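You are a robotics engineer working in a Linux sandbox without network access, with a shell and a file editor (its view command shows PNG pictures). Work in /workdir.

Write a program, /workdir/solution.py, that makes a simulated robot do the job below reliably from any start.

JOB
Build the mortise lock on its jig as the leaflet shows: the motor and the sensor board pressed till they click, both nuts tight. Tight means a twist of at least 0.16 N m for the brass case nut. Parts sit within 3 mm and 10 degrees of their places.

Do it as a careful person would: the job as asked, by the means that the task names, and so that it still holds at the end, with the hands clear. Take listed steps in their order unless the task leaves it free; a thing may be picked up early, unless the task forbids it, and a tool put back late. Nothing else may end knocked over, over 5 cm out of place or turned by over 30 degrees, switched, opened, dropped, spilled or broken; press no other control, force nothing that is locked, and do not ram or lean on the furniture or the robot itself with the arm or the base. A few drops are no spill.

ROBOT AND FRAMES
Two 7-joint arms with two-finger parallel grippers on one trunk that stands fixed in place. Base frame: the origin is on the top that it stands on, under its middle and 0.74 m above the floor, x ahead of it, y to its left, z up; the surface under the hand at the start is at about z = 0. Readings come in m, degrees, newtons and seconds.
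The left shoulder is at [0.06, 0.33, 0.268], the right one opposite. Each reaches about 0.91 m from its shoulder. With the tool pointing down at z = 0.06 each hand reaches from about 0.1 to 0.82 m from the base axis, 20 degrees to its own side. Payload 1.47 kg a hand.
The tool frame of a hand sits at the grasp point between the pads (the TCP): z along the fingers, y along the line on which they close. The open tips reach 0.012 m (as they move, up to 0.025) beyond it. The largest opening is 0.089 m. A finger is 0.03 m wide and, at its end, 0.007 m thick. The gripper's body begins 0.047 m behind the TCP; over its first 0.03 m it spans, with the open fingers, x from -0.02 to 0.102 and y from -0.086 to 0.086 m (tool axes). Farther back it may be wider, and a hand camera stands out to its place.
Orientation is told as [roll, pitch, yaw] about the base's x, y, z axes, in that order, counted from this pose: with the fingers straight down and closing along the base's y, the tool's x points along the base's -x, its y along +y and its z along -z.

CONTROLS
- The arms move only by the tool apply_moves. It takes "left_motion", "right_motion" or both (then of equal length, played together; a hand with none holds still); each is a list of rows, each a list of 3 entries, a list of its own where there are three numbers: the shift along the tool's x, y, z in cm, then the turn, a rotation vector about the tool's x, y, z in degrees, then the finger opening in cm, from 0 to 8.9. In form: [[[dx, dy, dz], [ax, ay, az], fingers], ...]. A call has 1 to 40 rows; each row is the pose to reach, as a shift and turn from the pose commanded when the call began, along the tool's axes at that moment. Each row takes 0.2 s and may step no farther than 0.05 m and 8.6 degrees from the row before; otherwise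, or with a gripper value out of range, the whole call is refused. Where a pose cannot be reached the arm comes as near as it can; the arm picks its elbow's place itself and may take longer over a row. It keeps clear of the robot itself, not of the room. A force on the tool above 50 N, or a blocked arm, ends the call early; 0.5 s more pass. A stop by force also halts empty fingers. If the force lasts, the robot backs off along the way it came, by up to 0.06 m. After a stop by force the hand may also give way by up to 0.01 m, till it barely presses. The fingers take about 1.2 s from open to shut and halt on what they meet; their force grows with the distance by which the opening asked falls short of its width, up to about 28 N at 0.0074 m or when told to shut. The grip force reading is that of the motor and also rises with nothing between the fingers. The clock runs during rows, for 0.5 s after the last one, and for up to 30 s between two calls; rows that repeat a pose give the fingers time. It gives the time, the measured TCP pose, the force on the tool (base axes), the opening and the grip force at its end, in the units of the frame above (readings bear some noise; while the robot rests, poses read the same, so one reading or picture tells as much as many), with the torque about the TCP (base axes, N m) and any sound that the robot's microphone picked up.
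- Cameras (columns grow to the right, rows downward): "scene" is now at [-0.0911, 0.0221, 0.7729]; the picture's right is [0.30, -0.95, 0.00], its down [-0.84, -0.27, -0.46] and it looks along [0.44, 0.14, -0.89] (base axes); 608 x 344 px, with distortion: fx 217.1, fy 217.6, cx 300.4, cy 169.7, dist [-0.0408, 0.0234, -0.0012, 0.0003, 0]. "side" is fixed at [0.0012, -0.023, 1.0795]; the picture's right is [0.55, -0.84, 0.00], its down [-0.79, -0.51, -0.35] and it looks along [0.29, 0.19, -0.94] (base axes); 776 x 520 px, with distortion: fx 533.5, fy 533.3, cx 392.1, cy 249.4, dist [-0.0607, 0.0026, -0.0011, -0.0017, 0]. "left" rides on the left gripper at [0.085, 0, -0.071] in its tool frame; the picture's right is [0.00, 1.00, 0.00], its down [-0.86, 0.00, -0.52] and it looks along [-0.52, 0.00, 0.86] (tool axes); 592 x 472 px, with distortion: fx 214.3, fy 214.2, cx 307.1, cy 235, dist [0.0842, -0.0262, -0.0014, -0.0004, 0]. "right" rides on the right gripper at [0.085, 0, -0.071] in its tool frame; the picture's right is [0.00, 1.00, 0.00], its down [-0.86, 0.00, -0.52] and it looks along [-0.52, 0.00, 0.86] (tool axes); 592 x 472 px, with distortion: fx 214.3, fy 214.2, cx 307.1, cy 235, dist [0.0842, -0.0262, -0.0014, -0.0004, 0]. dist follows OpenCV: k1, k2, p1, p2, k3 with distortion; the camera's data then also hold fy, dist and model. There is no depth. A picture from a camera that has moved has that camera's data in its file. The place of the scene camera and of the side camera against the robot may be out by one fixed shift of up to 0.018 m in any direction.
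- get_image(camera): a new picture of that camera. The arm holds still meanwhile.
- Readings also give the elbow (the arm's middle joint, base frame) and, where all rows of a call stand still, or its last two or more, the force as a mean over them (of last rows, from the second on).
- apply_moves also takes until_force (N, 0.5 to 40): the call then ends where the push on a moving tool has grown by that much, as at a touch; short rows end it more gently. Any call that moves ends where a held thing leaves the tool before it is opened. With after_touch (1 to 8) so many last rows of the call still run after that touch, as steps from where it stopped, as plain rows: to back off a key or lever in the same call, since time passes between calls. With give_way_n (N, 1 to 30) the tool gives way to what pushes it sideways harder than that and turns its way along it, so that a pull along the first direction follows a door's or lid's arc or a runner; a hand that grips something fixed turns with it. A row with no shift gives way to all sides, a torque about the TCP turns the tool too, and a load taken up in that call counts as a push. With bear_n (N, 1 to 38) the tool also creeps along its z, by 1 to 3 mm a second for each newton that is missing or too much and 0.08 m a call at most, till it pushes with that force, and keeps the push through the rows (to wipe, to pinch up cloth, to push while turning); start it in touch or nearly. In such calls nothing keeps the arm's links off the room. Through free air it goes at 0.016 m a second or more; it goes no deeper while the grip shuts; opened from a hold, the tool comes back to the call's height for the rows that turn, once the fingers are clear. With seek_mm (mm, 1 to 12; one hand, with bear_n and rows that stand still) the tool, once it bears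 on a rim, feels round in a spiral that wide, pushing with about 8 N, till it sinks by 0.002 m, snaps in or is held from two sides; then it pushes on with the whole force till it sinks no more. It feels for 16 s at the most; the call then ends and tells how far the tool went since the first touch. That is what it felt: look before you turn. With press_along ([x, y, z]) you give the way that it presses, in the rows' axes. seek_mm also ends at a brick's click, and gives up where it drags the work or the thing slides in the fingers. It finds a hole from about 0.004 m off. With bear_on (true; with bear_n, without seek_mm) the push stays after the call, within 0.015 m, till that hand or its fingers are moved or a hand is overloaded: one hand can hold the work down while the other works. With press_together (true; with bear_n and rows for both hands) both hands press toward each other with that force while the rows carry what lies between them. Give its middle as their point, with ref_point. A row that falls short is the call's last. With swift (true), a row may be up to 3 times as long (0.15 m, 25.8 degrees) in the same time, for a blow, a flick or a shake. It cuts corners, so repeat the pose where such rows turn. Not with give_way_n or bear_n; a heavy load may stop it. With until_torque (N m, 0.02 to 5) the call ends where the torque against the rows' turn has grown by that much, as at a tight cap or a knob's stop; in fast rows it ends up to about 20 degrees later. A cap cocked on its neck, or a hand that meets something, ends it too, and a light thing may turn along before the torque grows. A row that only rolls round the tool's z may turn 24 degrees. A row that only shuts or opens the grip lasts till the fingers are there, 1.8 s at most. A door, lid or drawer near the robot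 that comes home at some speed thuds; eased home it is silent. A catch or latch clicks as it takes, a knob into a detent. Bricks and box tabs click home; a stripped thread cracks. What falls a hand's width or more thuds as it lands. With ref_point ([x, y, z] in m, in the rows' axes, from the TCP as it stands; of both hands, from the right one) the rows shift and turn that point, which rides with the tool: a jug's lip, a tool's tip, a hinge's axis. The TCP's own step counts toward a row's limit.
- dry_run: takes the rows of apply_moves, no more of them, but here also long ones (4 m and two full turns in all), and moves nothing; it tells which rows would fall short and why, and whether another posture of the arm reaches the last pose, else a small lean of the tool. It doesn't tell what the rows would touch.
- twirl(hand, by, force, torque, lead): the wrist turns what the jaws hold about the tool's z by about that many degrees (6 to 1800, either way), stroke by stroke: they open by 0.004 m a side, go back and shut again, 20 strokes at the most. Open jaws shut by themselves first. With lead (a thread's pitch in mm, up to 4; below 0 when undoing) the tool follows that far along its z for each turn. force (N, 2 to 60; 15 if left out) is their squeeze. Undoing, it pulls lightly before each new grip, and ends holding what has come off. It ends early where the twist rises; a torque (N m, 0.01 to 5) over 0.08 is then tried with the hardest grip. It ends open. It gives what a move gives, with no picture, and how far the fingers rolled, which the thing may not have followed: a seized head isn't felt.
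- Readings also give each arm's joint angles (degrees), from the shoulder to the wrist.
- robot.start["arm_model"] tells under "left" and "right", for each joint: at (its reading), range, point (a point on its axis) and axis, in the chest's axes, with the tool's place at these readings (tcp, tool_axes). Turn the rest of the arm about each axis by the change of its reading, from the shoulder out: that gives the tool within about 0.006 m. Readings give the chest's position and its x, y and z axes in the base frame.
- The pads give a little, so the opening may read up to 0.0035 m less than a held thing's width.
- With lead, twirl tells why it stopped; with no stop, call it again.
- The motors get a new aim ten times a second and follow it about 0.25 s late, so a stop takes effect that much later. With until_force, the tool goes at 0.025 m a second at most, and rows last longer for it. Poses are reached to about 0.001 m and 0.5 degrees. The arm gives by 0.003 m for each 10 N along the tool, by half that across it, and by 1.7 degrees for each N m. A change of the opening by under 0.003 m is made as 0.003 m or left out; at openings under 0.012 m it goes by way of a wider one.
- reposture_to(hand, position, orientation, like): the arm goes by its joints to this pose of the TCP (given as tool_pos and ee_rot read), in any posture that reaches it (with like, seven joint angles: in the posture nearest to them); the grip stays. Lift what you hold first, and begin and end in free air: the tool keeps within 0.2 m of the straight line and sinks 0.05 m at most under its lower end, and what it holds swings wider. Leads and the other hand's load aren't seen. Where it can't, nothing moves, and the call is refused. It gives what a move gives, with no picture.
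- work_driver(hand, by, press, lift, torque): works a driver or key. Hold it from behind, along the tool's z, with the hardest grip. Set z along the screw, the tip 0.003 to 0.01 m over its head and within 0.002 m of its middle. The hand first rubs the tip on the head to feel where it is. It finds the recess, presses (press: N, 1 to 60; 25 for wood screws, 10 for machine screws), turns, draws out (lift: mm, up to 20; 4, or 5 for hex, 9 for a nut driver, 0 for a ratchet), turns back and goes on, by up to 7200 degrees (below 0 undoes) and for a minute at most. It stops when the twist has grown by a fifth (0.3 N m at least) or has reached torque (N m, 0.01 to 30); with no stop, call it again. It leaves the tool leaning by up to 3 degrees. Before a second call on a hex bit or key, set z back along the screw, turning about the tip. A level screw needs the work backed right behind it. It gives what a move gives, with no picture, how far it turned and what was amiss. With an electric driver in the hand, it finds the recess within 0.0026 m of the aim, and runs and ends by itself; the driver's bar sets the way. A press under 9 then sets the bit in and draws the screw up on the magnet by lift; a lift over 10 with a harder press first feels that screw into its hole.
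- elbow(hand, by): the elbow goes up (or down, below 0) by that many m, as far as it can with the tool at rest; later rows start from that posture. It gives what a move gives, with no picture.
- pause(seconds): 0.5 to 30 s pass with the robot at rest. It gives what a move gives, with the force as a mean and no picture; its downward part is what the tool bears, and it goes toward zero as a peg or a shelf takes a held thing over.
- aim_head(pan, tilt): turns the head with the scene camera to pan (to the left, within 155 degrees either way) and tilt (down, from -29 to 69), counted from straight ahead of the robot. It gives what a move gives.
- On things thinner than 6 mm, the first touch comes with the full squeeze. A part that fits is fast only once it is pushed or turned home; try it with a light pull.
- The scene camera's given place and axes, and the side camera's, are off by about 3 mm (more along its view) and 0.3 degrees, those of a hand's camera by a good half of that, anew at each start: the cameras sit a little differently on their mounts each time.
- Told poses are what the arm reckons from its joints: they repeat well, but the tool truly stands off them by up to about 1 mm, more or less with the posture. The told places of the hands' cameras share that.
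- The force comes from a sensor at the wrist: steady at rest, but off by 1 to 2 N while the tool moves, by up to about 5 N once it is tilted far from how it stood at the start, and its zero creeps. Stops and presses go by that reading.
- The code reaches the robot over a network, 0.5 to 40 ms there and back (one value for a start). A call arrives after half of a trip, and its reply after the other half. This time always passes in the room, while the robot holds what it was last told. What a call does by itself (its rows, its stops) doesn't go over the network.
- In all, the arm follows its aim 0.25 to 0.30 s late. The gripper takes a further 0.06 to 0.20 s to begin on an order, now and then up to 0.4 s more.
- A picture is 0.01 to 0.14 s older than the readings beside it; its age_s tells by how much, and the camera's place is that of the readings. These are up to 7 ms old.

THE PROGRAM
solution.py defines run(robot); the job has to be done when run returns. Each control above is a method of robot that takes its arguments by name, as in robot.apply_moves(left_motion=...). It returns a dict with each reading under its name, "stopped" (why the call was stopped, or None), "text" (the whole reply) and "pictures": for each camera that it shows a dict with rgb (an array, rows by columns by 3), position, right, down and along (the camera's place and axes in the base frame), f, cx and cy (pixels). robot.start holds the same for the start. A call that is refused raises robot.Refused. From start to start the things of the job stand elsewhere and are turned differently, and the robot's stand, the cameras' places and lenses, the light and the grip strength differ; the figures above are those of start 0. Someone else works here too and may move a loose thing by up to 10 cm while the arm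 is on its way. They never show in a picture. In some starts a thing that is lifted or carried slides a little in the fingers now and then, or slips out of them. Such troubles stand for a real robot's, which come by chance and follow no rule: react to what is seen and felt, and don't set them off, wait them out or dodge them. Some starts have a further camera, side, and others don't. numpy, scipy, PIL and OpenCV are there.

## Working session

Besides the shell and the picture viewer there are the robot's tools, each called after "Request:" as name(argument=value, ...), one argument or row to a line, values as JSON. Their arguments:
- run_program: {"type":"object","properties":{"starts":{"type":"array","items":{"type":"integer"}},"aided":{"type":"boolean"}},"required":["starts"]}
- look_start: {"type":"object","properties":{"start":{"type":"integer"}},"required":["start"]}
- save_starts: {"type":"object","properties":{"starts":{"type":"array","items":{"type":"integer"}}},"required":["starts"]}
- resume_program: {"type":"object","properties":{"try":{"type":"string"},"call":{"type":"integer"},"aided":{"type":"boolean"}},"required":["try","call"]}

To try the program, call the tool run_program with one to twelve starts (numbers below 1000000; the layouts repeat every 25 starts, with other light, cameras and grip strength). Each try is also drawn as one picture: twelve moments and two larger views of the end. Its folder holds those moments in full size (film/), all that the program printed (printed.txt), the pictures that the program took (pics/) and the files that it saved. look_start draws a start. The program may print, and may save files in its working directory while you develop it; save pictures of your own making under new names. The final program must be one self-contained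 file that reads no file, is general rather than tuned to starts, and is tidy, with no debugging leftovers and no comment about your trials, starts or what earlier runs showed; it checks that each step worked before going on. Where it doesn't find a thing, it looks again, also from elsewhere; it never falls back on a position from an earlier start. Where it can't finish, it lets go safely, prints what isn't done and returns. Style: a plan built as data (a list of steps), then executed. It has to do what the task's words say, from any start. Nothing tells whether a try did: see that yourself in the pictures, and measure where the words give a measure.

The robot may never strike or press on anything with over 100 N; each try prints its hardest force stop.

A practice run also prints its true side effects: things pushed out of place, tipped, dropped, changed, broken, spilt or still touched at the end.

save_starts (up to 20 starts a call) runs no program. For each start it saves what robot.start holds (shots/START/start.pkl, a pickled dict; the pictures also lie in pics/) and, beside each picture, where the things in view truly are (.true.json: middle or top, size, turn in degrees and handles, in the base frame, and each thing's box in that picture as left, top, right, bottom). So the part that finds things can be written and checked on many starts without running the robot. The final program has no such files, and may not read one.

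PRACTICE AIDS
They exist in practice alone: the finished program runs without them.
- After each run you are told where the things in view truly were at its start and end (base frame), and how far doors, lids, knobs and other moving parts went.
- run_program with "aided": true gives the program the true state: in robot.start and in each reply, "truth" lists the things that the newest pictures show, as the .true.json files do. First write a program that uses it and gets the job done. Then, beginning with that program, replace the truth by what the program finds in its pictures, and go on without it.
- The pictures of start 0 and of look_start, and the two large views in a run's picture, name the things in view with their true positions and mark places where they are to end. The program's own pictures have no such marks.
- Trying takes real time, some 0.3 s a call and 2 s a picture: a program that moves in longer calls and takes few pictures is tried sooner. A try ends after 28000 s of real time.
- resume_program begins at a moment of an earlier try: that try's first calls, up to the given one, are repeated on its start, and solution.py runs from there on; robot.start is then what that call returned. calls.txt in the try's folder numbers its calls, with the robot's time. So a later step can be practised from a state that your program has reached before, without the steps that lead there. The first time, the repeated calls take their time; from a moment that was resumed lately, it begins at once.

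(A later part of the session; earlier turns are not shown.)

```bash
cd /workdir; cat src/a_geom.py src/b_edges.py
```

```text
import contextlib
import functools
import itertools
from dataclasses import dataclass, field

import cv2
import numpy as np
from scipy import ndimage
from scipy.spatial import ConvexHull
from scipy.spatial.distance import cdist
from scipy.spatial.transform import Rotation


# ---------------------------------------------------------------- poses (mm, degrees)

def pose(x=0.0, y=0.0, z=0.0, yaw=0.0):
    return twist([x, y, z, 0.0, 0.0, yaw])


def twist(v):
    """The pose with shift v[:3] and rotation vector v[3:]."""
    T = np.eye(4)
    T[:3, :3] = cv2.Rodrigues(np.radians(np.array(v[3:6], float)))[0]
    T[:3, 3] = v[:3]
    return T


def about(point, v):
    """A twist whose rotation turns about a point."""
    return pose(*point) @ twist(v) @ pose(*-point)


def untwist(T):
    return np.r_[T[:3, 3], Rotation.from_matrix(T[:3, :3]).as_rotvec(degrees=True)]


def inv(T):
    I = np.eye(4)
    I[:3, :3] = T[:3, :3].T
    I[:3, 3] = -T[:3, :3].T @ T[:3, 3]
    return I


def apply(T, points):
    return np.asarray(points, float) @ T[:3, :3].T + T[:3, 3]


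def wrap(angle, period=360.0):
    return (angle + period / 2) % period - period / 2


def yaw_of(T):
    return np.degrees(np.arctan2(T[1, 0], T[0, 0]))


def tilt_of(T):
    return np.degrees(np.arccos(np.clip(T[2, 2], -1, 1)))


def upright(T):
    return pose(*T[:3, 3], yaw_of(T))


norm = np.linalg.norm


# ---------------------------------------------------------------- shapes

def rect(x0, x1, y0, y1):
    return np.array([[x0, y0], [x1, y0], [x1, y1], [x0, y1]], float)


def rounded(x0, x1, y0, y1, r):
    corners = rect(x0 + r, x1 - r, y0 + r, y1 - r)
    arcs = np.radians(180 + 90 * np.arange(4)[:, None] + np.array([0, 22.5, 45, 67.5, 90]))
    return (corners[:, None] + r * np.stack([np.cos(arcs), np.sin(arcs)], -1)).reshape(-1, 2)


def disc(x, y, r, n=24):
    a = np.arange(n) * 2 * np.pi / n
    return np.array([x, y]) + r * (1 + np.pi ** 2 / (3 * n * n)) * np.c_[np.cos(a), np.sin(a)]


def level(outline, z):
    return np.c_[outline, np.full(len(outline), z)]


def prism(outline, z0, z1):
    return np.r_[level(outline, z0), level(outline, z1)]


def box(x0, x1, y0, y1, z0, z1):
    return prism(rect(x0, x1, y0, y1), z0, z1)


@dataclass
class Piece:
    """A convex solid, or a flat marking or hole (points in order, anticlockwise from above)."""
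    points: np.ndarray
    colour: str = ''
    edges: str = 'all'          # which edges show: all, outline, top or none
    shade: int = 0              # -1 darker than what surrounds it, +1 lighter, 0 either
    flat: bool = False


class Shape:
    """A rigid thing made of pieces, with the edges that a camera can see on it."""

    def __init__(self, pieces):
        self.pieces = pieces
        self.points = np.concatenate([p.points for p in pieces])
        self.low, self.high = self.points.min(0), self.points.max(0)
        self.middle = (self.low + self.high) / 2
        self.solids = [p for p in pieces if not p.flat]
        self.planes, rows, first = [], [], 0
        for piece in pieces:
            for i, j, n1, n2 in self._rim(piece) if piece.flat else self._hull(piece):
                top = min(piece.points[[i, j], 2]) > piece.points[:, 2].max() - 1e-6
                if piece.edges == 'none' or (piece.edges == 'top' and not top):
                    continue
                crease = piece.flat or (piece.edges != 'outline' and n1 @ n2 < 0.88)
                rows.append((first + i, first + j, n1, n2, crease, piece.shade, piece.points.mean(0)))
            first += len(piece.points)
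        self.i, self.j, self.n1, self.n2, self.crease, self.shade, self.inside = map(np.array, zip(*rows))

    @staticmethod
    def _rim(piece):
        n = len(piece.points)
        up = np.cross(piece.points, np.roll(piece.points, -1, 0)).sum(0)
        return [(i, (i + 1) % n, up / norm(up), up / norm(up)) for i in range(n)]

    def _hull(self, piece):
        hull = ConvexHull(piece.points)
        self.planes.append(np.unique(hull.equations.round(5), axis=0))
        normals, edges = hull.equations[:, :3], []
        for f, (corners, beside) in enumerate(zip(hull.simplices, hull.neighbors)):
            for k, g in enumerate(beside):
                if g > f and normals[f] @ normals[g] < 0.9999:
                    edges.append((*np.delete(corners, k), normals[f], normals[g]))
        return edges

    def centre(self):
        volumes = [ConvexHull(p.points).volume for p in self.solids]
        return np.average([p.points.mean(0) for p in self.solids], 0, volumes)

    def facets(self):
        """Points all over the solids' faces, with their normals and colours."""
        step, rows = 1 + (self.high - self.low).max() / 100, []
        for index, piece in enumerate(self.solids):
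            hull = ConvexHull(piece.points)
            for (a, b, c), plane in zip(piece.points[hull.simplices], hull.equations):
                count = int(max(norm(b - a), norm(c - b), norm(a - c)) / step) + 1
                i, j = np.tril_indices(count + 1)
                points = a + (np.outer(i, b - a) + np.outer(j, c - b)) / count
                rows.append(np.c_[points, np.tile([*plane[:3], index], (len(points), 1))])
        rows = np.concatenate(rows)
        rows = rows[np.unique(np.round(rows[:, :3] / step), axis=0, return_index=True)[1]]
        return rows[:, :3], rows[:, 3:6], np.array([p.colour for p in self.solids])[rows[:, 6].astype(int)]

    def rests(self):
        """The poses in which it lies steadily on the table, with its centre over the origin; upright first."""
        points = np.concatenate([p.points for p in self.solids])
        planes = np.unique(ConvexHull(points).equations.round(5), axis=0)
        rests = [pose(*-self.centre[:2])]
        for plane in planes[planes[:, 2] > -0.999]:
            rest = np.eye(4)
            rest[:3, :3] = Rotation.align_vectors([[0, 0, -1]], [plane[:3]])[0].as_matrix()
            rest[:3, 3] = *-apply(rest, self.centre)[:2], -plane[3]
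            lying = apply(rest, points)
            if ConvexHull(lying[lying[:, 2] < 0.05, :2]).equations[:, 2].max() < -0.5:
                rests.append(rest)
        return np.array(rests)

    def behind(self, placement, things):
        """This shape with other things as cover, which hide its edges and show none."""
        return Shape(self.pieces + [Piece(apply(inv(placement) @ T, piece.points), edges='none')
                                    for shape, T in things for piece in shape.solids])

    def hides(self, eye, points):
        """Which points lie behind one of the solids, seen from the eye."""
        rays = points - eye
        reach = 1 - 0.15 / norm(rays, axis=1)
        hidden = np.zeros(len(points), bool)
        for planes in self.planes:
            rate = rays @ planes[:, :3].T
            rate[np.abs(rate) < 1e-9] = 1e-9
            at = -(planes[:, :3] @ eye + planes[:, 3] + 0.08) / rate
            enter = np.where(rate < 0, at, 0).max(1)
            hidden |= enter < np.minimum(np.where(rate > 0, at, 1).min(1), reach)
        return hidden

    def clearance(self, points, up):
        """About how far points lie outside the solids; upright ones are taken to reach down to the table."""
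        gaps = np.full(len(points), np.inf)
        near = np.maximum(self.low - points, points - self.high).max(1) < 50
        if near.any():
            walls = [planes[planes[:, :3] @ up > (-0.1 if up[2] > 0.99 else -2)] for planes in self.planes]
            gaps[near] = np.min([(w[:, :3] @ points[near].T + w[:, 3:]).max(0) for w in walls], 0)
        return gaps


# ---------------------------------------------------------------- pictures and edge fitting

class View:
    """A picture with its lens, the camera's pose and a mask of the pixels worth using."""

    def __init__(self, picture):
        self.rgb = np.asarray(picture['rgb'])[:, :, :3].astype(np.float32)
        self.height, self.width = self.rgb.shape[:2]
        self.focal = np.array([picture['f'], picture.get('fy', picture['f'])], float)
        self.centre = np.array([picture['cx'], picture['cy']], float)
        self.dist = np.array(picture.get('dist', np.zeros(5)), float)
        u, _, vt = np.linalg.svd(np.array([picture[k] for k in ('right', 'down', 'along')], float).T)
        self.told = np.eye(4)
        self.told[:3, :3] = u @ vt
        self.told[:3, 3] = 1000 * np.asarray(picture['position'], float)
        self.pose = self.told
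        self.free = np.ones((self.height, self.width), np.uint8)
        self.colours = {}

    def project(self, points):
        """Pixels of points in the camera's frame; the lens is taken as linear far outside the picture."""
        xy = points[..., :2] / np.maximum(points[..., 2:], 5.0)
        x, y = xy[..., 0], xy[..., 1]
        k1, k2, p1, p2, k3 = self.dist
        r2 = np.minimum(x * x + y * y, 3.0)
        radial = 1 + r2 * (k1 + r2 * (k2 + r2 * k3))
        a, b = np.clip(x, -2, 2), np.clip(y, -2, 2)
        bent = np.stack([x * radial + 2 * p1 * a * b + p2 * (r2 + 2 * a * a),
                         y * radial + p1 * (r2 + 2 * b * b) + 2 * p2 * a * b], -1)
        return bent * self.focal + self.centre

    def pixels(self, points):
        return self.project(apply(inv(self.pose), points))

    def look_up(self, image, uv, border=cv2.BORDER_CONSTANT):
        uv = uv.astype(np.float32)
        how = cv2.INTER_NEAREST if image.dtype == np.uint8 else cv2.INTER_LINEAR
        return cv2.remap(image, uv[..., 0], uv[..., 1], how, borderMode=border)


class Sites:
    """Short stretches of a shape's visible edges, each with the colour steps found across it."""
    STEP = 0.5

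    def __init__(self, view, shape, to_camera, reach, free=None, spacing=5.0):
        self.view, self.shape = view, shape
        eye = inv(to_camera)[:3, 3]
        a, b = shape.points[shape.i], shape.points[shape.j]
        front1, front2 = (((eye - a) * n).sum(1) > 0 for n in (shape.n1, shape.n2))
        seen = np.flatnonzero((front1 != front2) | (shape.crease & front1))
        span = norm(view.project(apply(to_camera, a[seen])) - view.project(apply(to_camera, b[seen])), axis=1)
        count = np.clip(np.round(span / spacing), 1, 150).astype(int)
        edge = np.repeat(seen, count)
        share = np.repeat(1.0 / count, count)
        t = (np.arange(len(edge)) - np.repeat(np.cumsum(count) - count, count) + 0.5) * share
        run = b[edge] - a[edge]
        points = a[edge] + run * t[:, None]
        uv = view.project(apply(to_camera, points))
        along = view.project(apply(to_camera, points + run * share[:, None] / 2)) - uv
        length = 2 * norm(along, axis=1)
        normal = np.c_[along[:, 1], -along[:, 0]] * 2 / np.maximum(length, 1e-6)[:, None]
        inward = view.project(apply(to_camera, points + 0.05 * (shape.inside[edge] - points))) - uv
        normal *= np.where((inward * normal).sum(1) > 0, -1, 1)[:, None]
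        keep = (length > 0.3) & (length < 4 * spacing) & (apply(to_camera, points)[:, 2] > 20)
        if len(edge):
            across = uv[:, None] + normal[:, None] * np.array([-2.0, 0.0, 2.0])[:, None]
            keep &= view.look_up(view.free if free is None else free, across).all(1)
            keep[keep] = ~shape.hides(eye, points[keep])
        self.edge, self.t, self.points = edge[keep], t[keep], points[keep]
        self.uv, self.normal, self.length = uv[keep], normal[keep], length[keep]
        self.offset = self.strength = np.zeros((0, 3))
        if keep.any():
            self._measure(along[keep], reach)

    def _measure(self, along, reach):
        steps = np.arange(-reach - 1.5, reach + 1.6, self.STEP)
        line = self.uv[:, None] + self.normal[:, None] * steps[:, None]
        profile = np.mean([self.view.look_up(self.view.rgb, line + along[:, None] * k, cv2.BORDER_REPLICATE)
                           for k in (-0.72, -0.24, 0.24, 0.72)], 0)
        slope = ndimage.gaussian_filter1d(profile, 1.0, axis=1, order=1, mode='nearest') / self.STEP
        size = norm(slope, axis=2)
        left, middle, right = size[:, :-2], size[:, 1:-1], size[:, 2:]
        shade = self.shape.shade[self.edge][:, None]
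        peak = (middle > left) & (middle >= right) & (slope[:, 1:-1].sum(2) * shade <= 0)
        offset = steps[1:-1] + self.STEP * 0.5 * (right - left) / np.maximum(2 * middle - left - right, 1e-6)
        height = np.where(peak & (np.abs(offset) <= reach), middle, 0)
        best = np.argsort(-height, axis=1)[:, :3]
        height = np.take_along_axis(height, best, 1)
        self.offset = np.where(height > 0, np.take_along_axis(offset, best, 1), 0)
        faint = np.clip(3 + 0.09 * profile.mean((1, 2)), 5, 12)[:, None]
        self.strength = height ** 2 / (height ** 2 + faint ** 2) * np.sqrt(height / (height[:, :1] + 1e-6))

    def shift(self, to_camera):
        """How far each site moves across its edge when the shape stands at this pose."""
        return ((self.view.project(apply(to_camera, self.points)) - self.uv) * self.normal).sum(1)


@dataclass
class Fit:
    x: np.ndarray = None
    match: float = 0.0          # share of the visible edge length that lies on a colour step
    length: float = 0.0         # visible edge length, pixels
    pose: np.ndarray = None
    worth: float = 0.0          # the match, weighed by how well the colours agree


def fit_edges(shape, views, to_cameras, prior, reach=4.0, masks=None, start=None):
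    """Finds the x, of about the prior's size, for which to_cameras(x) lays the edges onto the pictures."""
    prior = np.asarray(prior, float)
    x = np.zeros(len(prior)) if start is None else np.array(start, float)
    masks = masks or [None] * len(views)
    for width in ([reach] if reach > 3 else []) + [3.0, 2.0]:
        base, at = x.copy(), to_cameras(x)
        sites = [Sites(v, shape, T, width, m) for v, T, m in zip(views, at, masks)]
        length = np.concatenate([s.length for s in sites])
        if length.sum() < 10:
            return Fit(x)
        offset = np.concatenate([s.offset for s in sites])
        strength = np.concatenate([s.strength for s in sites])
        J = np.stack([np.concatenate([s.shift(T) for s, T in zip(sites, to_cameras(x + d))]) / 0.02
                      for d in 0.02 * np.eye(len(x))], 1)
        for sigma in np.geomspace(width / 2, 0.55, 8):
            miss = offset - (J @ (x - base))[:, None]
            like = strength * np.exp(-0.5 * (miss / sigma) ** 2)
            share = like / (like.sum(1, keepdims=True) + 0.25)
            weight = length / 5.0 / sigma ** 2
            H = (J.T * weight * share.sum(1)) @ J + np.diag(prior ** -2)
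            x = x + np.linalg.solve(H, J.T @ (weight * (share * miss).sum(1)) - x / prior ** 2)
    miss = offset - (J @ (x - base))[:, None]
    match = (strength * np.exp(-0.5 * (miss / 0.7) ** 2)).max(1) @ length / length.sum()
    return Fit(x, match, length.sum())


def fit_pose(shape, views, guess, prior, reach=4.0, masks=None):
    """Refines a pose in the base frame; the prior gives six sizes along and about the base's axes."""
    middle, cameras = apply(guess, shape.middle), [inv(v.pose) for v in views]
    fit = fit_edges(shape, views, lambda x: [C @ about(middle, x) @ guess for C in cameras],
                    np.maximum(prior, 1e-3), reach, masks)
    fit.pose = about(middle, fit.x) @ guess
    return fit
```

```bash
cd /workdir; cat src/c_models.py
```

```text
# ---------------------------------------------------------------- the things on the table

def block(x0, x1, y0, y1, z0, z1, colour='', **how):
    return Piece(box(x0, x1, y0, y1, z0, z1), colour, **how)


def drum(r, z0, z1, colour):
    return Piece(prism(disc(0, 0, r), z0, z1), colour)


def roller(r, y0, y1, z, colour):
    return Piece(np.array([[a, y, b] for y in (y0, y1) for a, b in disc(0, z, r, 16)]), colour, 'outline')


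def pin(x, y, r, z0, z1):
    return Piece(np.r_[prism(disc(x, y, r, 12), z0, z1 - 1.2), level(disc(x, y, r - 1, 12), z1)], 'steel', 'outline')


def patch(outline, z, colour='', shade=0):
    return Piece(level(outline, z), colour, shade=shade, flat=True)


def hole(x, y, r, z, shade=-1):
    return patch(disc(x, y, r, 16), z, shade=shade)


def through(*mouths):
    """Holes with their other mouths, in the underside."""
    return [*mouths] + [patch(mouth.points[::-1, :2], 0, shade=mouth.shade) for mouth in mouths]


def rail(x0, x1, y0, y1, height=4.9):
    """A low wall with a ridge along its longer side."""
    dx, dy = (1, 0) if x1 - x0 < y1 - y0 else (0, 1)
    ridge = level(rect(x0 + dx, x1 - dx, y0 + dy, y1 - dy), height)
    return Piece(np.r_[box(x0, x1, y0, y1, 0, height - 1.2), ridge], 'black', 'outline', -1)


def tumbler(colour, tab):
    return [block(-10.8, 10.8, -23.8, 23.8, 0, 3.8, colour), block(-15.1, -10.8, tab - 4.2, tab + 4.2, 0, 3.8, colour),
            *through(hole(0, -16, 3.7, 3.8, 0), hole(0, 12, 4.7, 3.8, 0))]


def gear(r, colour):
    return [drum(r, 0, 10.1, colour), drum(6.9, 10.1, 16, colour), *through(hole(0, 0, 2.9, 16))]


# The jig's frame: origin on the middle of the case's floor, y toward the faceplate.
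FLOOR = 15.0
FACEPLATE, FACEPLATE_TOP = 48.8, 23.0
POSTS, POST_TOP = ((-36, 35), (29, -38)), 31.0
SOCKET = (120.5, -17.3)         # where the bar stands on the tray
RING, TUMBLER_PIN, SMALL_PIN, LARGE_PIN = (-36, -1), (4, -21), (62, 14), (46, -11)

JIG = (
    [Piece(prism(rounded(-134.6, 134.6, -68.5, 70.7, 6), -FLOOR, -3.4), 'orange'),
     block(-99.8, 99.8, -48.7, FACEPLATE, -3.4, 0, 'grey', edges='top'),
     block(-119.4, 119.4, FACEPLATE, 51.5, -3.4, FACEPLATE_TOP, 'steel', edges='top'),
     patch(rect(-40.2, 40.2, -66.3, -54.1), -3.2, 'white', 1),
     Piece(np.r_[prism(disc(*RING, 15.5), 0, 3.5), level(disc(*RING, 14.5), 4.7)], 'black', 'outline', -1),
     rail(-79.5, -60.5, -44.5, -41.6, 8.5), rail(34, 58, 29.5, 32.5), rail(70, 88, -42.4, -39.5),
     pin(-54, 6.8, 2.5, 0, 14.4), pin(*TUMBLER_PIN, 3, 0, 19.2)]
    + [pin(x, y, 2.5, 0, 18.3) for x, y in (SMALL_PIN, LARGE_PIN)]
    + [pin(x, y, 2.9, 0, POST_TOP) for x, y in POSTS]
    + [rail(x - 1.46, x + 1.46, y0, y1) for x, y0, y1 in (
        (-84, 30, FACEPLATE), (-56, 30, FACEPLATE), (-78, -41.6, 4.9), (-62, -41.6, 4.9),
        (-15, 28, FACEPLATE), (23, 28, FACEPLATE), (29.1, 33.1, FACEPLATE), (62.9, 33.1, FACEPLATE),
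        (67.1, -34.9, -9.1), (90.9, -34.9, -9.1))]
    + [block(x - 8, x + 8, y0, y1, -3.4, 14.4, 'white') for x in (-111.9, 111.9) for y0, y1 in ((36.9, 48.7), (53, 61.8))]
    + [Piece(np.array([[a, 48.7, 0.3], [b, 48.7, 0.3], [b, 48.7, 15.5], [a, 48.7, 15.5]]), shade=-1, flat=True)
       for a, b in ((-82.5, -57.5), (-13.5, 21.5))])

SHAPES = {name: Shape(pieces) for name, pieces in {
    'jig': JIG,
    'spring': [roller(5.4, -12.7, 12.7, 5.5, 'red')],
    'latch bolt': [Piece(np.r_[box(-12, 12, 10.9, 31.1, 0, 2), level(rect(-12, 12, 10.9, 19), 14)], 'brass'),
                   block(-5.9, 5.9, -31.1, 10.9, 0, 9.2, 'brass'), block(-5.9, 5.9, -31.1, -23.9, 9.2, 16.6, 'brass')],
    'dead bolt': [block(-16.9, 16.9, 22, 44, 0, 13.6, 'steel'), block(-12.9, 12.9, -44, 22, 0, 3.9, 'steel'),
                  pin(0, 2.9, 2.9, 3.9, 17.5),
                  *through(patch(np.r_[disc(0, -25, 3.4, 16)[:9], disc(0, -35.6, 3.4, 16)[np.r_[8:16, 0]]], 3.9))],
    'follower': [drum(12.2, 0, 18.8, 'bronze'), block(-39, -11.8, -3.9, 3.9, 12, 16.9, 'bronze'),
                 *through(patch(rect(-4.25, 4.25, -4.25, 4.25), 18.8, shade=-1))],
    'brass tumbler': tumbler('brass', 18.7),
    'blue tumbler': tumbler('blue', 6.6),
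    'copper tumbler': tumbler('orange', -5.6),
    'sensor board': [block(-15.2, 15.2, -7.2, 7.2, 0, 2.9, 'green', edges='top'),
                     block(-7.3, 12.9, -4.8, 4.8, 2.9, 14.3, 'black'), block(-12.3, -7.3, -2.8, 2.8, 6.5, 14, 'red')],
    'motor': [Piece(np.r_[prism(rounded(-10, 10, -31.5, -9, 3), 0, 14.4), level(rounded(-8.6, 8.6, -30.1, -10.4, 2), 15.8)], 'steel'),
              block(-10, 10, -9, 7.3, 0, 15.8, 'white'), roller(2.9, 7.3, 31.5, 9.5, 'brass')],
    'black gear': gear(11.9, 'black'),
    'white gear': gear(17, 'white'),
    'sleeve': [drum(6.45, 0, 20, 'yellow'), *through(hole(0, 0, 3.5, 20))],
    'cover': [block(-100, 100, -49, 48.3, 0, 18.5, 'grey'),
              Piece(np.r_[prism(rounded(-8.7, 16.8, -20.7, 18.8, 5), 18.5, 26.8),
                          level(rounded(-7.2, 15.3, -19.2, 17.3, 3.5), 28.3)], 'grey'),
              patch(rect(43, 89.2, 1.9, 24.2), 18.5, 'white', 1), hole(*RING, 7.5, 18.5, 0)]
             + [hole(x, y, 3.8, 18.5, 0) for x, y in POSTS],
    'nut': [drum(11.9, 3.5, 18, 'brass'), drum(7.8, 0, 3.5, 'brass'), *through(hole(0, 0, 3, 18))],
    'bar': [block(-4, 4, -4, 4, 0, 64, 'black')],
    'tray': [Piece(prism(rounded(-135.5, 135.5, -37.7, 37.7, 5), 0, 8), 'white', 'outline')],
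    'socket': [block(-9.7, 9.7, -9.7, 9.7, 0, 24, 'white')],
    'pedestal': [block(-7, 7, -21, 21, 0, 16, 'white')],
    'leaflet': [Piece(np.array([[x, y, z] for x in (-210.5, 210.5)
                                for y, z in ((-98, 0), (-100.3, 4), (46, 258), (98, 0))], float), 'print')],
    'large carton': [block(-130, 130, -78, 78, 0, 106, 'card')],
    'small carton': [block(-80, 80, -60, 60, 0, 85, 'card')],
    'column': [drum(63.6, 0, 8, ''), drum(47.7, 8, 200, '')],
    'pole': [drum(52, 0, 700, '')],
}.items()}
```

```bash
cd /workdir; cat src/d_find.py
```

```text
# ---------------------------------------------------------------- finding things by colour and outline

# Ranges of log(red / green), log(blue / green) and log brightness, all measured against the mat.
COLOURS = {
    'mat': (-0.2, 0.2, -0.08, 0.08, -1.2, 0.4),
    'black': (0.35, 0.7, 0.1, 0.4, -3.0, -0.65),
    'grey': (0.48, 0.62, 0.24, 0.38, -0.5, 0.4),
    'steel': (0.45, 0.65, 0.15, 0.36, -0.5, 1.2),
    'white': (0.53, 0.66, 0.17, 0.32, 0.42, 1.2),
    'print': (0.45, 1.1, -0.2, 0.36, -1.5, 1.2),
    'brass': (0.6, 0.92, -1.2, -0.1, -0.8, 1.2),
    'yellow': (0.58, 0.82, -1.0, -0.3, -0.3, 1.2),
    'bronze': (0.8, 1.05, -0.35, -0.08, -1.1, 0.3),
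    'orange': (0.95, 1.4, -0.65, -0.12, -0.4, 0.8),
    'card': (0.75, 1.25, -0.8, -0.15, -0.8, 0.9),
    'red': (1.15, 2.6, -0.12, 0.25, -0.9, 0.6),
    'blue': (-0.2, 0.25, 0.65, 1.2, -0.8, 0.6),
    'green': (-1.5, -0.4, -0.55, -0.15, -1.3, 0.1),
}


def colour_image(view, colour):
    """How well each pixel fits a colour, from 0 to 1."""
    if not view.colours:
        rgb = view.rgb + 4
        green = (rgb[..., 0] < 0.74 * rgb[..., 1]) & (rgb[..., 2] < 0.92 * rgb[..., 1]) & (view.free > 0)
        mat = np.median(rgb[green], 0) if green.any() else np.array([65.0, 114.0, 86.0])
        logs = np.log(rgb / mat)
        view.colours['measures'] = np.array([logs[..., 0] - logs[..., 1], logs[..., 2] - logs[..., 1],
                                             np.log((rgb / mat * [0.48, 1, 0.67]).max(2))], np.float16)
    if colour not in view.colours:
        measures, ranges = view.colours['measures'].astype(np.float32), np.reshape(COLOURS[colour], (3, 2))
        miss = sum(((m - np.clip(m, *r)) / soft) ** 2 for m, r, soft in zip(measures, ranges, (0.12, 0.1, 0.25)))
        view.colours[colour] = (255 * np.exp(-miss)).astype(np.uint8)
    return view.colours[colour] / np.float32(255)


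def cover_up(view, mask, pieces, placement, grow=0):
    """Clears the pixels of a mask that some pieces cover."""
    for piece in pieces:
        points = apply(inv(view.pose) @ placement, piece.points)
        if (points[:, 2] < 10).any():
            a, b = points[points[:, 2] >= 10, None], points[None, points[:, 2] < 10]
            points = np.r_[a[:, 0], (a + (b - a) * (a[..., 2:] - 10) / (a[..., 2:] - b[..., 2:])).reshape(-1, 3)]
        if len(points):
            outline = cv2.convexHull(np.round(view.project(points)).astype(np.int32))
            cv2.fillConvexPoly(mask, outline, 0)
            if grow:
                cv2.polylines(mask, [outline], True, 0, 2 * grow)


class Chart:
    """What some pictures show on a level plane, cell by cell."""
    CELL = 2.0

    def __init__(self, views, z):
        eyes = np.array([v.pose[:3, 3] for v in views])
        reach = np.maximum(1.5 * eyes[:, 2:], 200)
        self.z, self.corner = z, (eyes[:, :2] - reach).min(0)
        self.size = np.ceil(((eyes[:, :2] + reach).max(0) - self.corner) / self.CELL).astype(int) + 1
        self.weight, self.sheets, self.layers = np.zeros(self.size, np.float32), [], {}
        for view, eye, r in zip(views, eyes, reach):
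            window = tuple(slice(a, b) for a, b in zip(self.cells(eye[:2] - r), self.cells(eye[:2] + r)))
            xy = self.corner + self.CELL * np.moveaxis(np.mgrid[window], 0, -1)
            points = np.dstack([xy, np.full(xy.shape[:2], z)])
            uv = view.pixels(points).astype(np.float32)
            distance = norm(points - eye, axis=2)
            weight = view.look_up(view.free, uv) * ((eye[2] - z) / distance) ** 4 * (250 / distance) ** 2
            self.weight[window] += weight
            self.sheets.append((view, window, uv, weight.astype(np.float32)))

    def cells(self, xy):
        return np.clip(np.round((xy - self.corner) / self.CELL).astype(int), 0, self.size - 1)

    def table(self):
        """The cells within the outline of the mat."""
        mat = ndimage.binary_opening(self.layer('mat', True) > 0.6, iterations=3)
        inside = np.zeros(self.size, np.uint8)
        if mat.any():
            cv2.fillConvexPoly(inside, cv2.convexHull(np.argwhere(mat)[:, ::-1].astype(np.int32)), 1)
        return inside > 0

    def bare_spots(self):
        """Points on the mat, each with the radius of bare mat around it."""
        mat = ndimage.binary_closing(self.layer('mat', True) > 0.5, iterations=2)
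        radius = self.CELL * ndimage.distance_transform_edt(mat)[::10, ::10]
        return level(self.corner + 10 * self.CELL * np.argwhere(radius > 0), radius[radius > 0])

    def taken(self, things):
        """The cells that known things fill."""
        cells = np.zeros(self.size, np.uint8)
        for thing in things:
            for piece in thing.shape.solids:
                points = apply(thing.pose, piece.points)
                if points[:, 2].max() > self.z - 4:
                    outline = np.round((points[:, :2] - self.corner) / self.CELL).astype(np.int32)
                    cv2.fillConvexPoly(cells, cv2.convexHull(outline[:, ::-1].copy()), 1)
        return cells > 0

    def layer(self, colour, any_view=False):
        """A colour's fit in each cell: the mean of the pictures, or the best of them."""
        if (colour, any_view) not in self.layers:
            layer = np.zeros(self.size, np.float32)
            for view, window, uv, weight in self.sheets:
                seen = view.look_up(colour_image(view, colour), uv)
                if any_view:
                    layer[window] = np.maximum(layer[window], seen * (weight > 0))
                else:
                    layer[window] += seen * weight / (self.weight[window] + 1e-9)
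            self.layers[colour, any_view] = layer
        return self.layers[colour, any_view]


@functools.cache
def stencil(shape):
    """Sample points on a shape's top, by colour, and on a ring around it."""
    size = (shape.high - shape.low)[:2]
    step, band = max(1.0, np.sqrt(size.prod()) / 30), 1.5 + size.max() / 80
    axes = [np.arange(a - 3 * band, b + 3 * band, step) for a, b in zip(shape.low[:2], shape.high[:2])]
    grid = level(np.stack(np.meshgrid(*axes), -1).reshape(-1, 2), 0.0)
    outside, colours = np.full(len(grid), np.inf), np.full(len(grid), '', object)
    for piece in sorted((p for p in shape.pieces if p.colour or p.flat), key=lambda p: p.points[:, 2].max()):
        if np.ptp(piece.points[:, :2], axis=0).min() > 0:
            sides = ConvexHull(piece.points[:, :2]).equations
            gap = (grid[:, :2] @ sides[:, :2].T + sides[:, 2]).max(1)
            outside = np.minimum(outside, gap)
            colours[gap < 0] = np.where(gap[gap < 0] < -0.6 * band, piece.colour, '')
            grid[gap < 0, 2] = piece.points[:, 2].max() - max(np.ptp(piece.points[:, 2]) - 20, 0) / 2
    groups = {c: grid[colours == c] for c in sorted(set(colours) - {'', 'green'})}
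    shuffle = np.random.default_rng(0).permutation
    ring = grid[(outside > band) & (outside < 3 * band)]
    return {c: shuffle(g)[:120 // len(groups)] for c, g in groups.items()}, shuffle(ring)[:160]


def colour_match(views, shape, placement):
    """How well a shape's top shows its colours at this pose, from 0 to 1."""
    shares = []
    for colour, points in stencil(shape)[0].items():
        fit, count = 0.0, 0
        for view in views:
            uv = view.pixels(apply(placement, points))[None]
            seen = view.look_up(view.free, uv) > 0
            fit += view.look_up(colour_image(view, colour), uv)[seen].sum()
            count += seen.sum()
        shares.append((fit + 0.5) / (count + 2))
    return float(np.exp(np.mean(np.log(shares))))


def tint(views, shape, placement):
    """How well the faces that look up show their colours, however the shape lies, from 0 to 1."""
    points, normals, colours = shape.facets
    up, shares = normals @ placement[2, :3] > 0.5, []
    for colour in set(colours[up]) - {'green'}:
        uvs = [view.pixels(apply(placement, points[up & (colours == colour)]))[None] for view in views]
        shares.append(np.mean([v.look_up(colour_image(v, colour), uv) for v, uv in zip(views, uvs)]) + 0.02)
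    return float(np.exp(np.mean(np.log(shares)))) if shares else 0.3


def clearest(views, shape, placement, count):
    """The pictures that show a thing best."""
    points = apply(placement, shape.points)

    def worth(view):
        ray = points.mean(0) - view.pose[:3, 3]
        return view.look_up(view.free, view.pixels(points)[None]).mean() * ray[2] ** 2 / norm(ray) ** 4

    return sorted((v for v in views if worth(v) > 0), key=worth, reverse=True)[:count]


@dataclass(eq=False)
class Thing:
    """Something on the table, and how to search for it."""
    name: str
    period: float = 360.0       # the turn after which it looks the same; 0 if it is round
    levels: tuple = (10,)       # heights over its foot at which it shows its colours
    foot: float = 0.0           # the height at which it rests
    ground: tuple = ('mat',)    # the colours around it; none for any but its own
    stand: str = ''             # what it stands on or in at first
    tall: bool = False          # furniture: it hides things, and faces the robot
    roll: float = 360.0         # the turn about its y axis after which it looks the same
    pose: np.ndarray = None
    last: np.ndarray = None     # where it was before it was lost

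    def lose(self):
        if self.pose is not None:
            self.pose, self.last = None, apply(self.pose, self.shape.middle)

    @property
    def shape(self):
        return SHAPES[self.name]

    @property
    def large(self):
        return (self.shape.high - self.shape.low).max() > 150

    def twins(self):
        """The turns that leave it looking the same."""
        return np.array([pose(yaw=yaw) @ about(self.shape.middle, [0, 0, 0, 0, roll, 0])
                         for yaw in np.arange(0, 360, self.period or 7.5) for roll in np.arange(0, 360, self.roll)])

    def righted(self, placement):
        """The most upright of the poses that look the same."""
        poses = placement @ self.twins
        return poses[(poses[:, 2, 2] - 0.1 * np.abs(poses[:, 2, 0])).argmax()]

    def rest_tilts(self):
        return np.array([tilt_of(self.righted(rest)) for rest in self.shape.rests])

    def lay(self, placement):
        """Takes a pose as its own; one that is about upright is taken as just that."""
        self.pose = self.righted(placement)
        if tilt_of(self.pose) < 7:
            x, y, z = apply(self.pose, self.shape.middle) - apply(pose(yaw=yaw_of(self.pose)), self.shape.middle)
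            self.foot = z if z > 2.5 else 0.0
            self.pose = pose(x, y, self.foot, yaw_of(self.pose))

    def alike(self, one, other, distance, angle):
        """Tells whether two of its poses look the same, to within a distance and an angle."""
        turns = np.einsum('ij,nij->n', one[:3, :3], (other @ self.twins)[:, :3, :3])
        return (norm(apply(one, self.shape.middle) - apply(other, self.shape.middle)) < distance
                and turns.max() > 1 + 2 * np.cos(np.radians(angle)))

    @property
    def stands(self):
        return self.pose is not None and tilt_of(self.pose) < 0.01 and abs(self.pose[2, 3] - self.foot) < 3

    def clearance(self, points):
        return self.shape.clearance(apply(inv(self.pose), points), inv(self.pose)[:3, 2])


class Search:
    """Looks for things in one set of pictures."""

    def __init__(self, views):
        self.views, self.charts = views, {}

    def find(self, thing, others, hints=()):
        """The best fit of a thing that keeps clear of the others; hints are poses worth trying."""
        self.charts = {z: self.charts.get(z) or Chart(self.views, z) for z in np.add(thing.levels, thing.foot)}
        charts, shape, best = list(self.charts.values()), thing.shape, Fit()
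        prior, reach = ([10, 10, 0, 0, 0, 4], 12) if thing.large else ([4, 4, 0, 0, 0, 8 if thing.period else 0], 6)
        candidates = self._candidates(charts, thing, charts[0].taken(others))
        top = max((score for score, _ in candidates), default=0.0)
        for score, guess in [(max(top, 0.5), upright(hint)) for hint in hints] + candidates:
            guess[2, 3] = thing.foot
            views = clearest(self.views, shape, guess, 6 if thing.large else 3)
            if not views:
                continue
            fit = fit_pose(shape, views, guess, prior, reach)
            fit = fit_pose(shape, views, fit.pose, prior, reach / 2 + 1)
            middle = apply(fit.pose, [[*shape.middle[:2], shape.high[2] / 2]])
            colour = colour_match(views, shape, fit.pose) if not thing.tall else 1.0
            trace('candidate', thing.name, score, fit.match, colour, untwist(fit.pose))
            fit.worth = score * colour * fit.match ** 2
            if fit.worth > best.worth and min(other.clearance(middle)[0] for other in others) > 0:
                best = fit
        return best if best.worth > (0.01 if thing.large else 0.035) else Fit()

    @staticmethod
    def _candidates(charts, thing, taken):
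        """The places and turns at which a thing's stencil best fits the charts."""
        (groups, ring), chart = stencil(thing.shape), charts[0]
        unknown = taken | (chart.weight == 0)
        inside = {c: np.min([np.where(k.weight > 0, k.layer(c), chart.layer(c)) * (1 - 0.8 * k.layer('mat', True))
                             for k in charts], 0) for c in groups}
        key = min(groups, key=lambda c: inside[c].sum())
        around = np.max([chart.layer(g, True) for g in thing.ground], 0) if thing.ground else 1 - inside[key]
        anchor = groups[key][norm(groups[key] - groups[key].mean(0), axis=1).argmin(), :2]
        radius = norm(thing.shape.points[:, :2] - anchor, axis=1).max()
        stride, margin = int(1 + radius / 45), int((radius + 40) / chart.CELL)
        free = chart.table & ~taken
        likely = ndimage.maximum_filter((inside[key] > 0.25) & free, int(radius / 2) if thing.large else 1) & free
        seeds = np.argwhere(likely[::stride, ::stride]) * stride
        if not len(seeds):
            return []

        def evidence(fit, doubt, blind):
            fit = np.pad(np.where(unknown, blind, fit), margin, constant_values=blind)
            return np.log(doubt + (1 - doubt) * fit).astype(np.float32).ravel()

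        tests = [(points, evidence(inside[c], 0.08, 0.3) / len(groups)) for c, points in groups.items()]
        tests.append((ring, evidence(around, 0.15, 0.6)))
        pitch = np.array([chart.size[1] + 2 * margin, 1])
        start, xy, period = (seeds + margin) @ pitch, chart.corner + chart.CELL * seeds, max(thing.period, 1)
        yaws = np.arange(-120, -59, 3) if thing.tall else np.arange(0, period, 15 if radius < 20 else 10 if radius < 60 else 5)
        scores, found = np.ones((len(yaws), len(seeds))), []
        for row, yaw in zip(scores, yaws):
            for points, layer in tests:
                steps = np.round((points[:, :2] - anchor) @ pose(yaw=yaw)[:2, :2].T / chart.CELL).astype(int)
                row *= np.exp(layer[start[:, None] + steps @ pitch].mean(1))
        while len(found) < 6 and scores.max() > max([0.1] + [0.55 * score for score, _ in found]):
            i, j = np.unravel_index(scores.argmax(), scores.shape)
            found.append((scores[i, j], pose(*xy[j], 0, yaws[i]) @ pose(*-anchor)))
            alike = np.abs(wrap(yaws - yaws[i], period)) < 40
            scores[np.ix_(alike, norm(xy - xy[j], axis=1) < max(10, radius / 2))] = 0
        return found


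class Traces:
    """What some pictures show of a part that may lie anywhere and any way up."""

    def __init__(self, views, part, others):
        self.views, self.part, self.others, self.random = views, part, others, np.random.default_rng(0)
        points, normals, colours = part.shape.facets
        chosen = self.random.permutation(np.flatnonzero(colours != 'green'))[:150]
        self.samples, self.normals = points[chosen], normals[chosen]
        self.odds = [self._odds(view, set(colours[chosen])) for view in views]

    def _odds(self, view, colours):
        """Log odds, pixel by pixel, that a picture shows the part and not what is known to be there."""
        clear = {}
        for thing in self.others:
            for piece in thing.shape.pieces:
                if piece.colour and not thing.tall:
                    cover_up(view, clear.setdefault(piece.colour, view.free.copy()), [piece], thing.pose, 1)
        usual = np.max([colour_image(view, 'mat')] + [colour_image(view, c) * (1 - m) for c, m in clear.items()], 0)
        own = np.max([colour_image(view, colour) for colour in colours], 0)
        return cv2.blur(np.log((0.3 + 0.7 * own) / (0.15 + 0.85 * usual)) * view.free, (3, 3))

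    def odds_at(self, points, normals=None):
        """The mean odds, over the pictures, of a table of points; with normals, each counts by the area it shows."""
        total, weights = 0.0, 0.5
        for view, odds in zip(self.views, self.odds):
            uv, rays = view.pixels(points), view.pose[:3, 3] - points
            distance = norm(rays, axis=-1)
            shown = 1 if normals is None else 4 * np.maximum((rays * normals).sum(-1), 0) / distance
            weight = view.look_up(view.free, uv) * (250 / distance) ** 2
            total, weights = total + weight * shown * view.look_up(odds, uv), weights + weight
        return total / weights

    def clearance(self, points):
        return np.min([thing.clearance(points) for thing in self.others], 0)

    def places(self, outline, count):
        """The likeliest places within an outline on the table."""
        x, y = (np.arange(a, b, 4.0) for a, b in zip(outline.min(0), outline.max(0)))
        grid = np.stack(np.meshgrid(x, y, np.arange(4.0, 56, 6), indexing='ij'), -1)
        sides = ConvexHull(outline).equations
        inside = (grid[:, :, 0, :2] @ sides[:, :2].T + sides[:, 2]).max(2) < 0
        odds = self.odds_at(grid.reshape(len(x), -1, 3)).reshape(grid.shape[:3]) * inside[..., None]
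        size = np.sort(self.part.shape.high - self.part.shape.low)[1]
        gaps = self.clearance(grid[odds > 0])
        odds[odds > 0] *= (gaps > -3) & (np.minimum(gaps, grid[odds > 0, 2]) < 12 + size / 2)
        odds, places = ndimage.gaussian_filter(odds, (size / 16, size / 16, 0.5)), []
        while len(places) < count and odds.max() > 0.15:
            places.append(grid[np.unravel_index(odds.argmax(), odds.shape)])
            odds[norm(grid[:, :, 0, :2] - places[-1][:2], axis=2) < 12 + size] = 0
        return places

    def score(self, poses):
        """How well each of many poses covers the part's traces, and keeps above the table."""
        turns = poses[:, :3, :3].transpose(0, 2, 1)
        points = self.samples @ turns + poses[:, None, :3, 3]
        return self.odds_at(points, self.normals @ turns).mean(1) + 0.2 * np.minimum(points[..., 2].min(1) + 1, 0)

    def _stir(self, poses, sizes):
        """Poses shifted and turned at random."""
        moved, middles = poses.copy(), poses[:, :3, :3] @ self.part.shape.middle
        steps = self.random.normal(0, sizes, (len(poses), 6))
        spins = Rotation.from_rotvec(steps[:, 3:], degrees=True)
        moved[:, :3, :3] = spins.as_matrix() @ poses[:, :3, :3]
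        moved[:, :3, 3] += middles - spins.apply(middles) + steps[:, :3]
        return moved

    def _guesses(self, place, rests, freedom):
        """Unlike poses that cover the traces around a place, starting from rests on the table."""
        freedom = np.array(freedom)
        poses = self._stir(rests[self.random.integers(len(rests), size=200)], freedom * [0, 0, 0, 25, 25, 0])
        poses = self._stir(poses, [0, 0, 0, 0, 0, 1000])
        spots = self.samples[self.random.integers(len(self.samples), size=len(poses))]
        poses[:, :3, 3] += (place - np.einsum('nij,nj->ni', poses[:, :3, :3], spots) - poses[:, :3, 3]) * freedom[:3]
        scores = self.score(poses)
        for size in np.geomspace(6, 0.6, 45):
            moved = self._stir(poses, size * freedom * [1, 1, 1, 2.5, 2.5, 2.5])
            gains = self.score(moved) - scores
            poses[gains > 0], scores = moved[gains > 0], scores + np.maximum(gains, 0)
            best = np.argsort(-scores)[:int(len(poses) * 0.98)]
            poses, scores = poses[best], scores[best]
        guesses = []
        for T in poses:
            if len(guesses) < 6 and not any(self.part.alike(T, G, 6, 25) for G in guesses):
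                guesses.append(T)
        return guesses

    def _support(self, placement):
        """How likely the part is to stay in a pose: it must touch something, and alone it lies low and steady."""
        shape, points = self.part.shape, apply(placement, self.part.shape.facets[0])
        gaps, low = self.clearance(points), points[:, 2].min()
        steady = (shape.rests[:, 2, :3] @ placement[2, :3]).max() > np.cos(np.radians(10))
        alone = np.exp(-(low / 4) ** 2) * (1 if steady else 0.5)
        propped = 0.9 * np.exp(-(max(gaps.min(), 0) / 4) ** 2 - (min(low, 0) / 4) ** 2)
        lowest = (shape.rests[:, 2] @ [*shape.centre, 1]).min() / (apply(placement, shape.centre)[2] - low)
        return max(alone, propped) * (gaps > -2.5).mean() ** 3 * lowest ** 0.15

    def _settle(self, guess, freedom=(1,) * 6):
        """The fit of the part's edges near a guess, with its worth."""
        shape, fit = self.part.shape, Fit(pose=guess)
        for reach in (6, 4):
            fit = fit_pose(shape, self.views, fit.pose, np.maximum(freedom, 0.2) * reach / [2, 2, 2, 0.6, 0.6, 0.6], reach)
        scale = np.mean([v.focal[0] / norm(apply(fit.pose, shape.middle) - v.pose[:3, 3]) for v in self.views])
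        shown = fit.length / (scale * len(self.views) * 2 * (shape.high - shape.low).sum())
        score, colour = self.score(fit.pose[None])[0], tint(self.views, shape, fit.pose)
        fit.worth = (max(fit.match - 0.15, 0) * self._support(fit.pose)
                     * np.sqrt(shown * np.sqrt(colour) * np.clip(0.5 + 0.4 * score, 0, None)))
        trace('guess', self.part, fit, score, colour, shown, self._support(fit.pose))
        return fit

    def locate(self, outline, hints=()):
        """The best fit of the part within an outline; hints are poses worth trying."""
        rests, fits = self.part.shape.rests, [self._settle(hint) for hint in hints]
        for place in self.places(outline, 3):
            for some, freedom in ((rests[:1], (1, 1, 0, 0, 0, 1)), (rests[1:], (1, 1, 0, 0, 0, 1)),
                                  (rests[:1], (1, 1, 1, 0, 0, 1)), (rests[:1], (1,) * 6), (rests, (1,) * 6)):
                fits += [self._settle(guess, freedom) for guess in self._guesses(place, some, freedom)]
        for fit in sorted(fits, key=lambda fit: -fit.worth)[:3]:
            flips = [fit.pose @ about(self.part.shape.middle, turn) for turn in 180 * np.eye(6)[3:]]
            fits += map(self._settle, [*flips, *self._stir(np.array([fit.pose] * 5), [1.5, 1.5, 1.5, 9, 9, 9])])
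        return max(fits, key=lambda fit: fit.worth, default=Fit())
```

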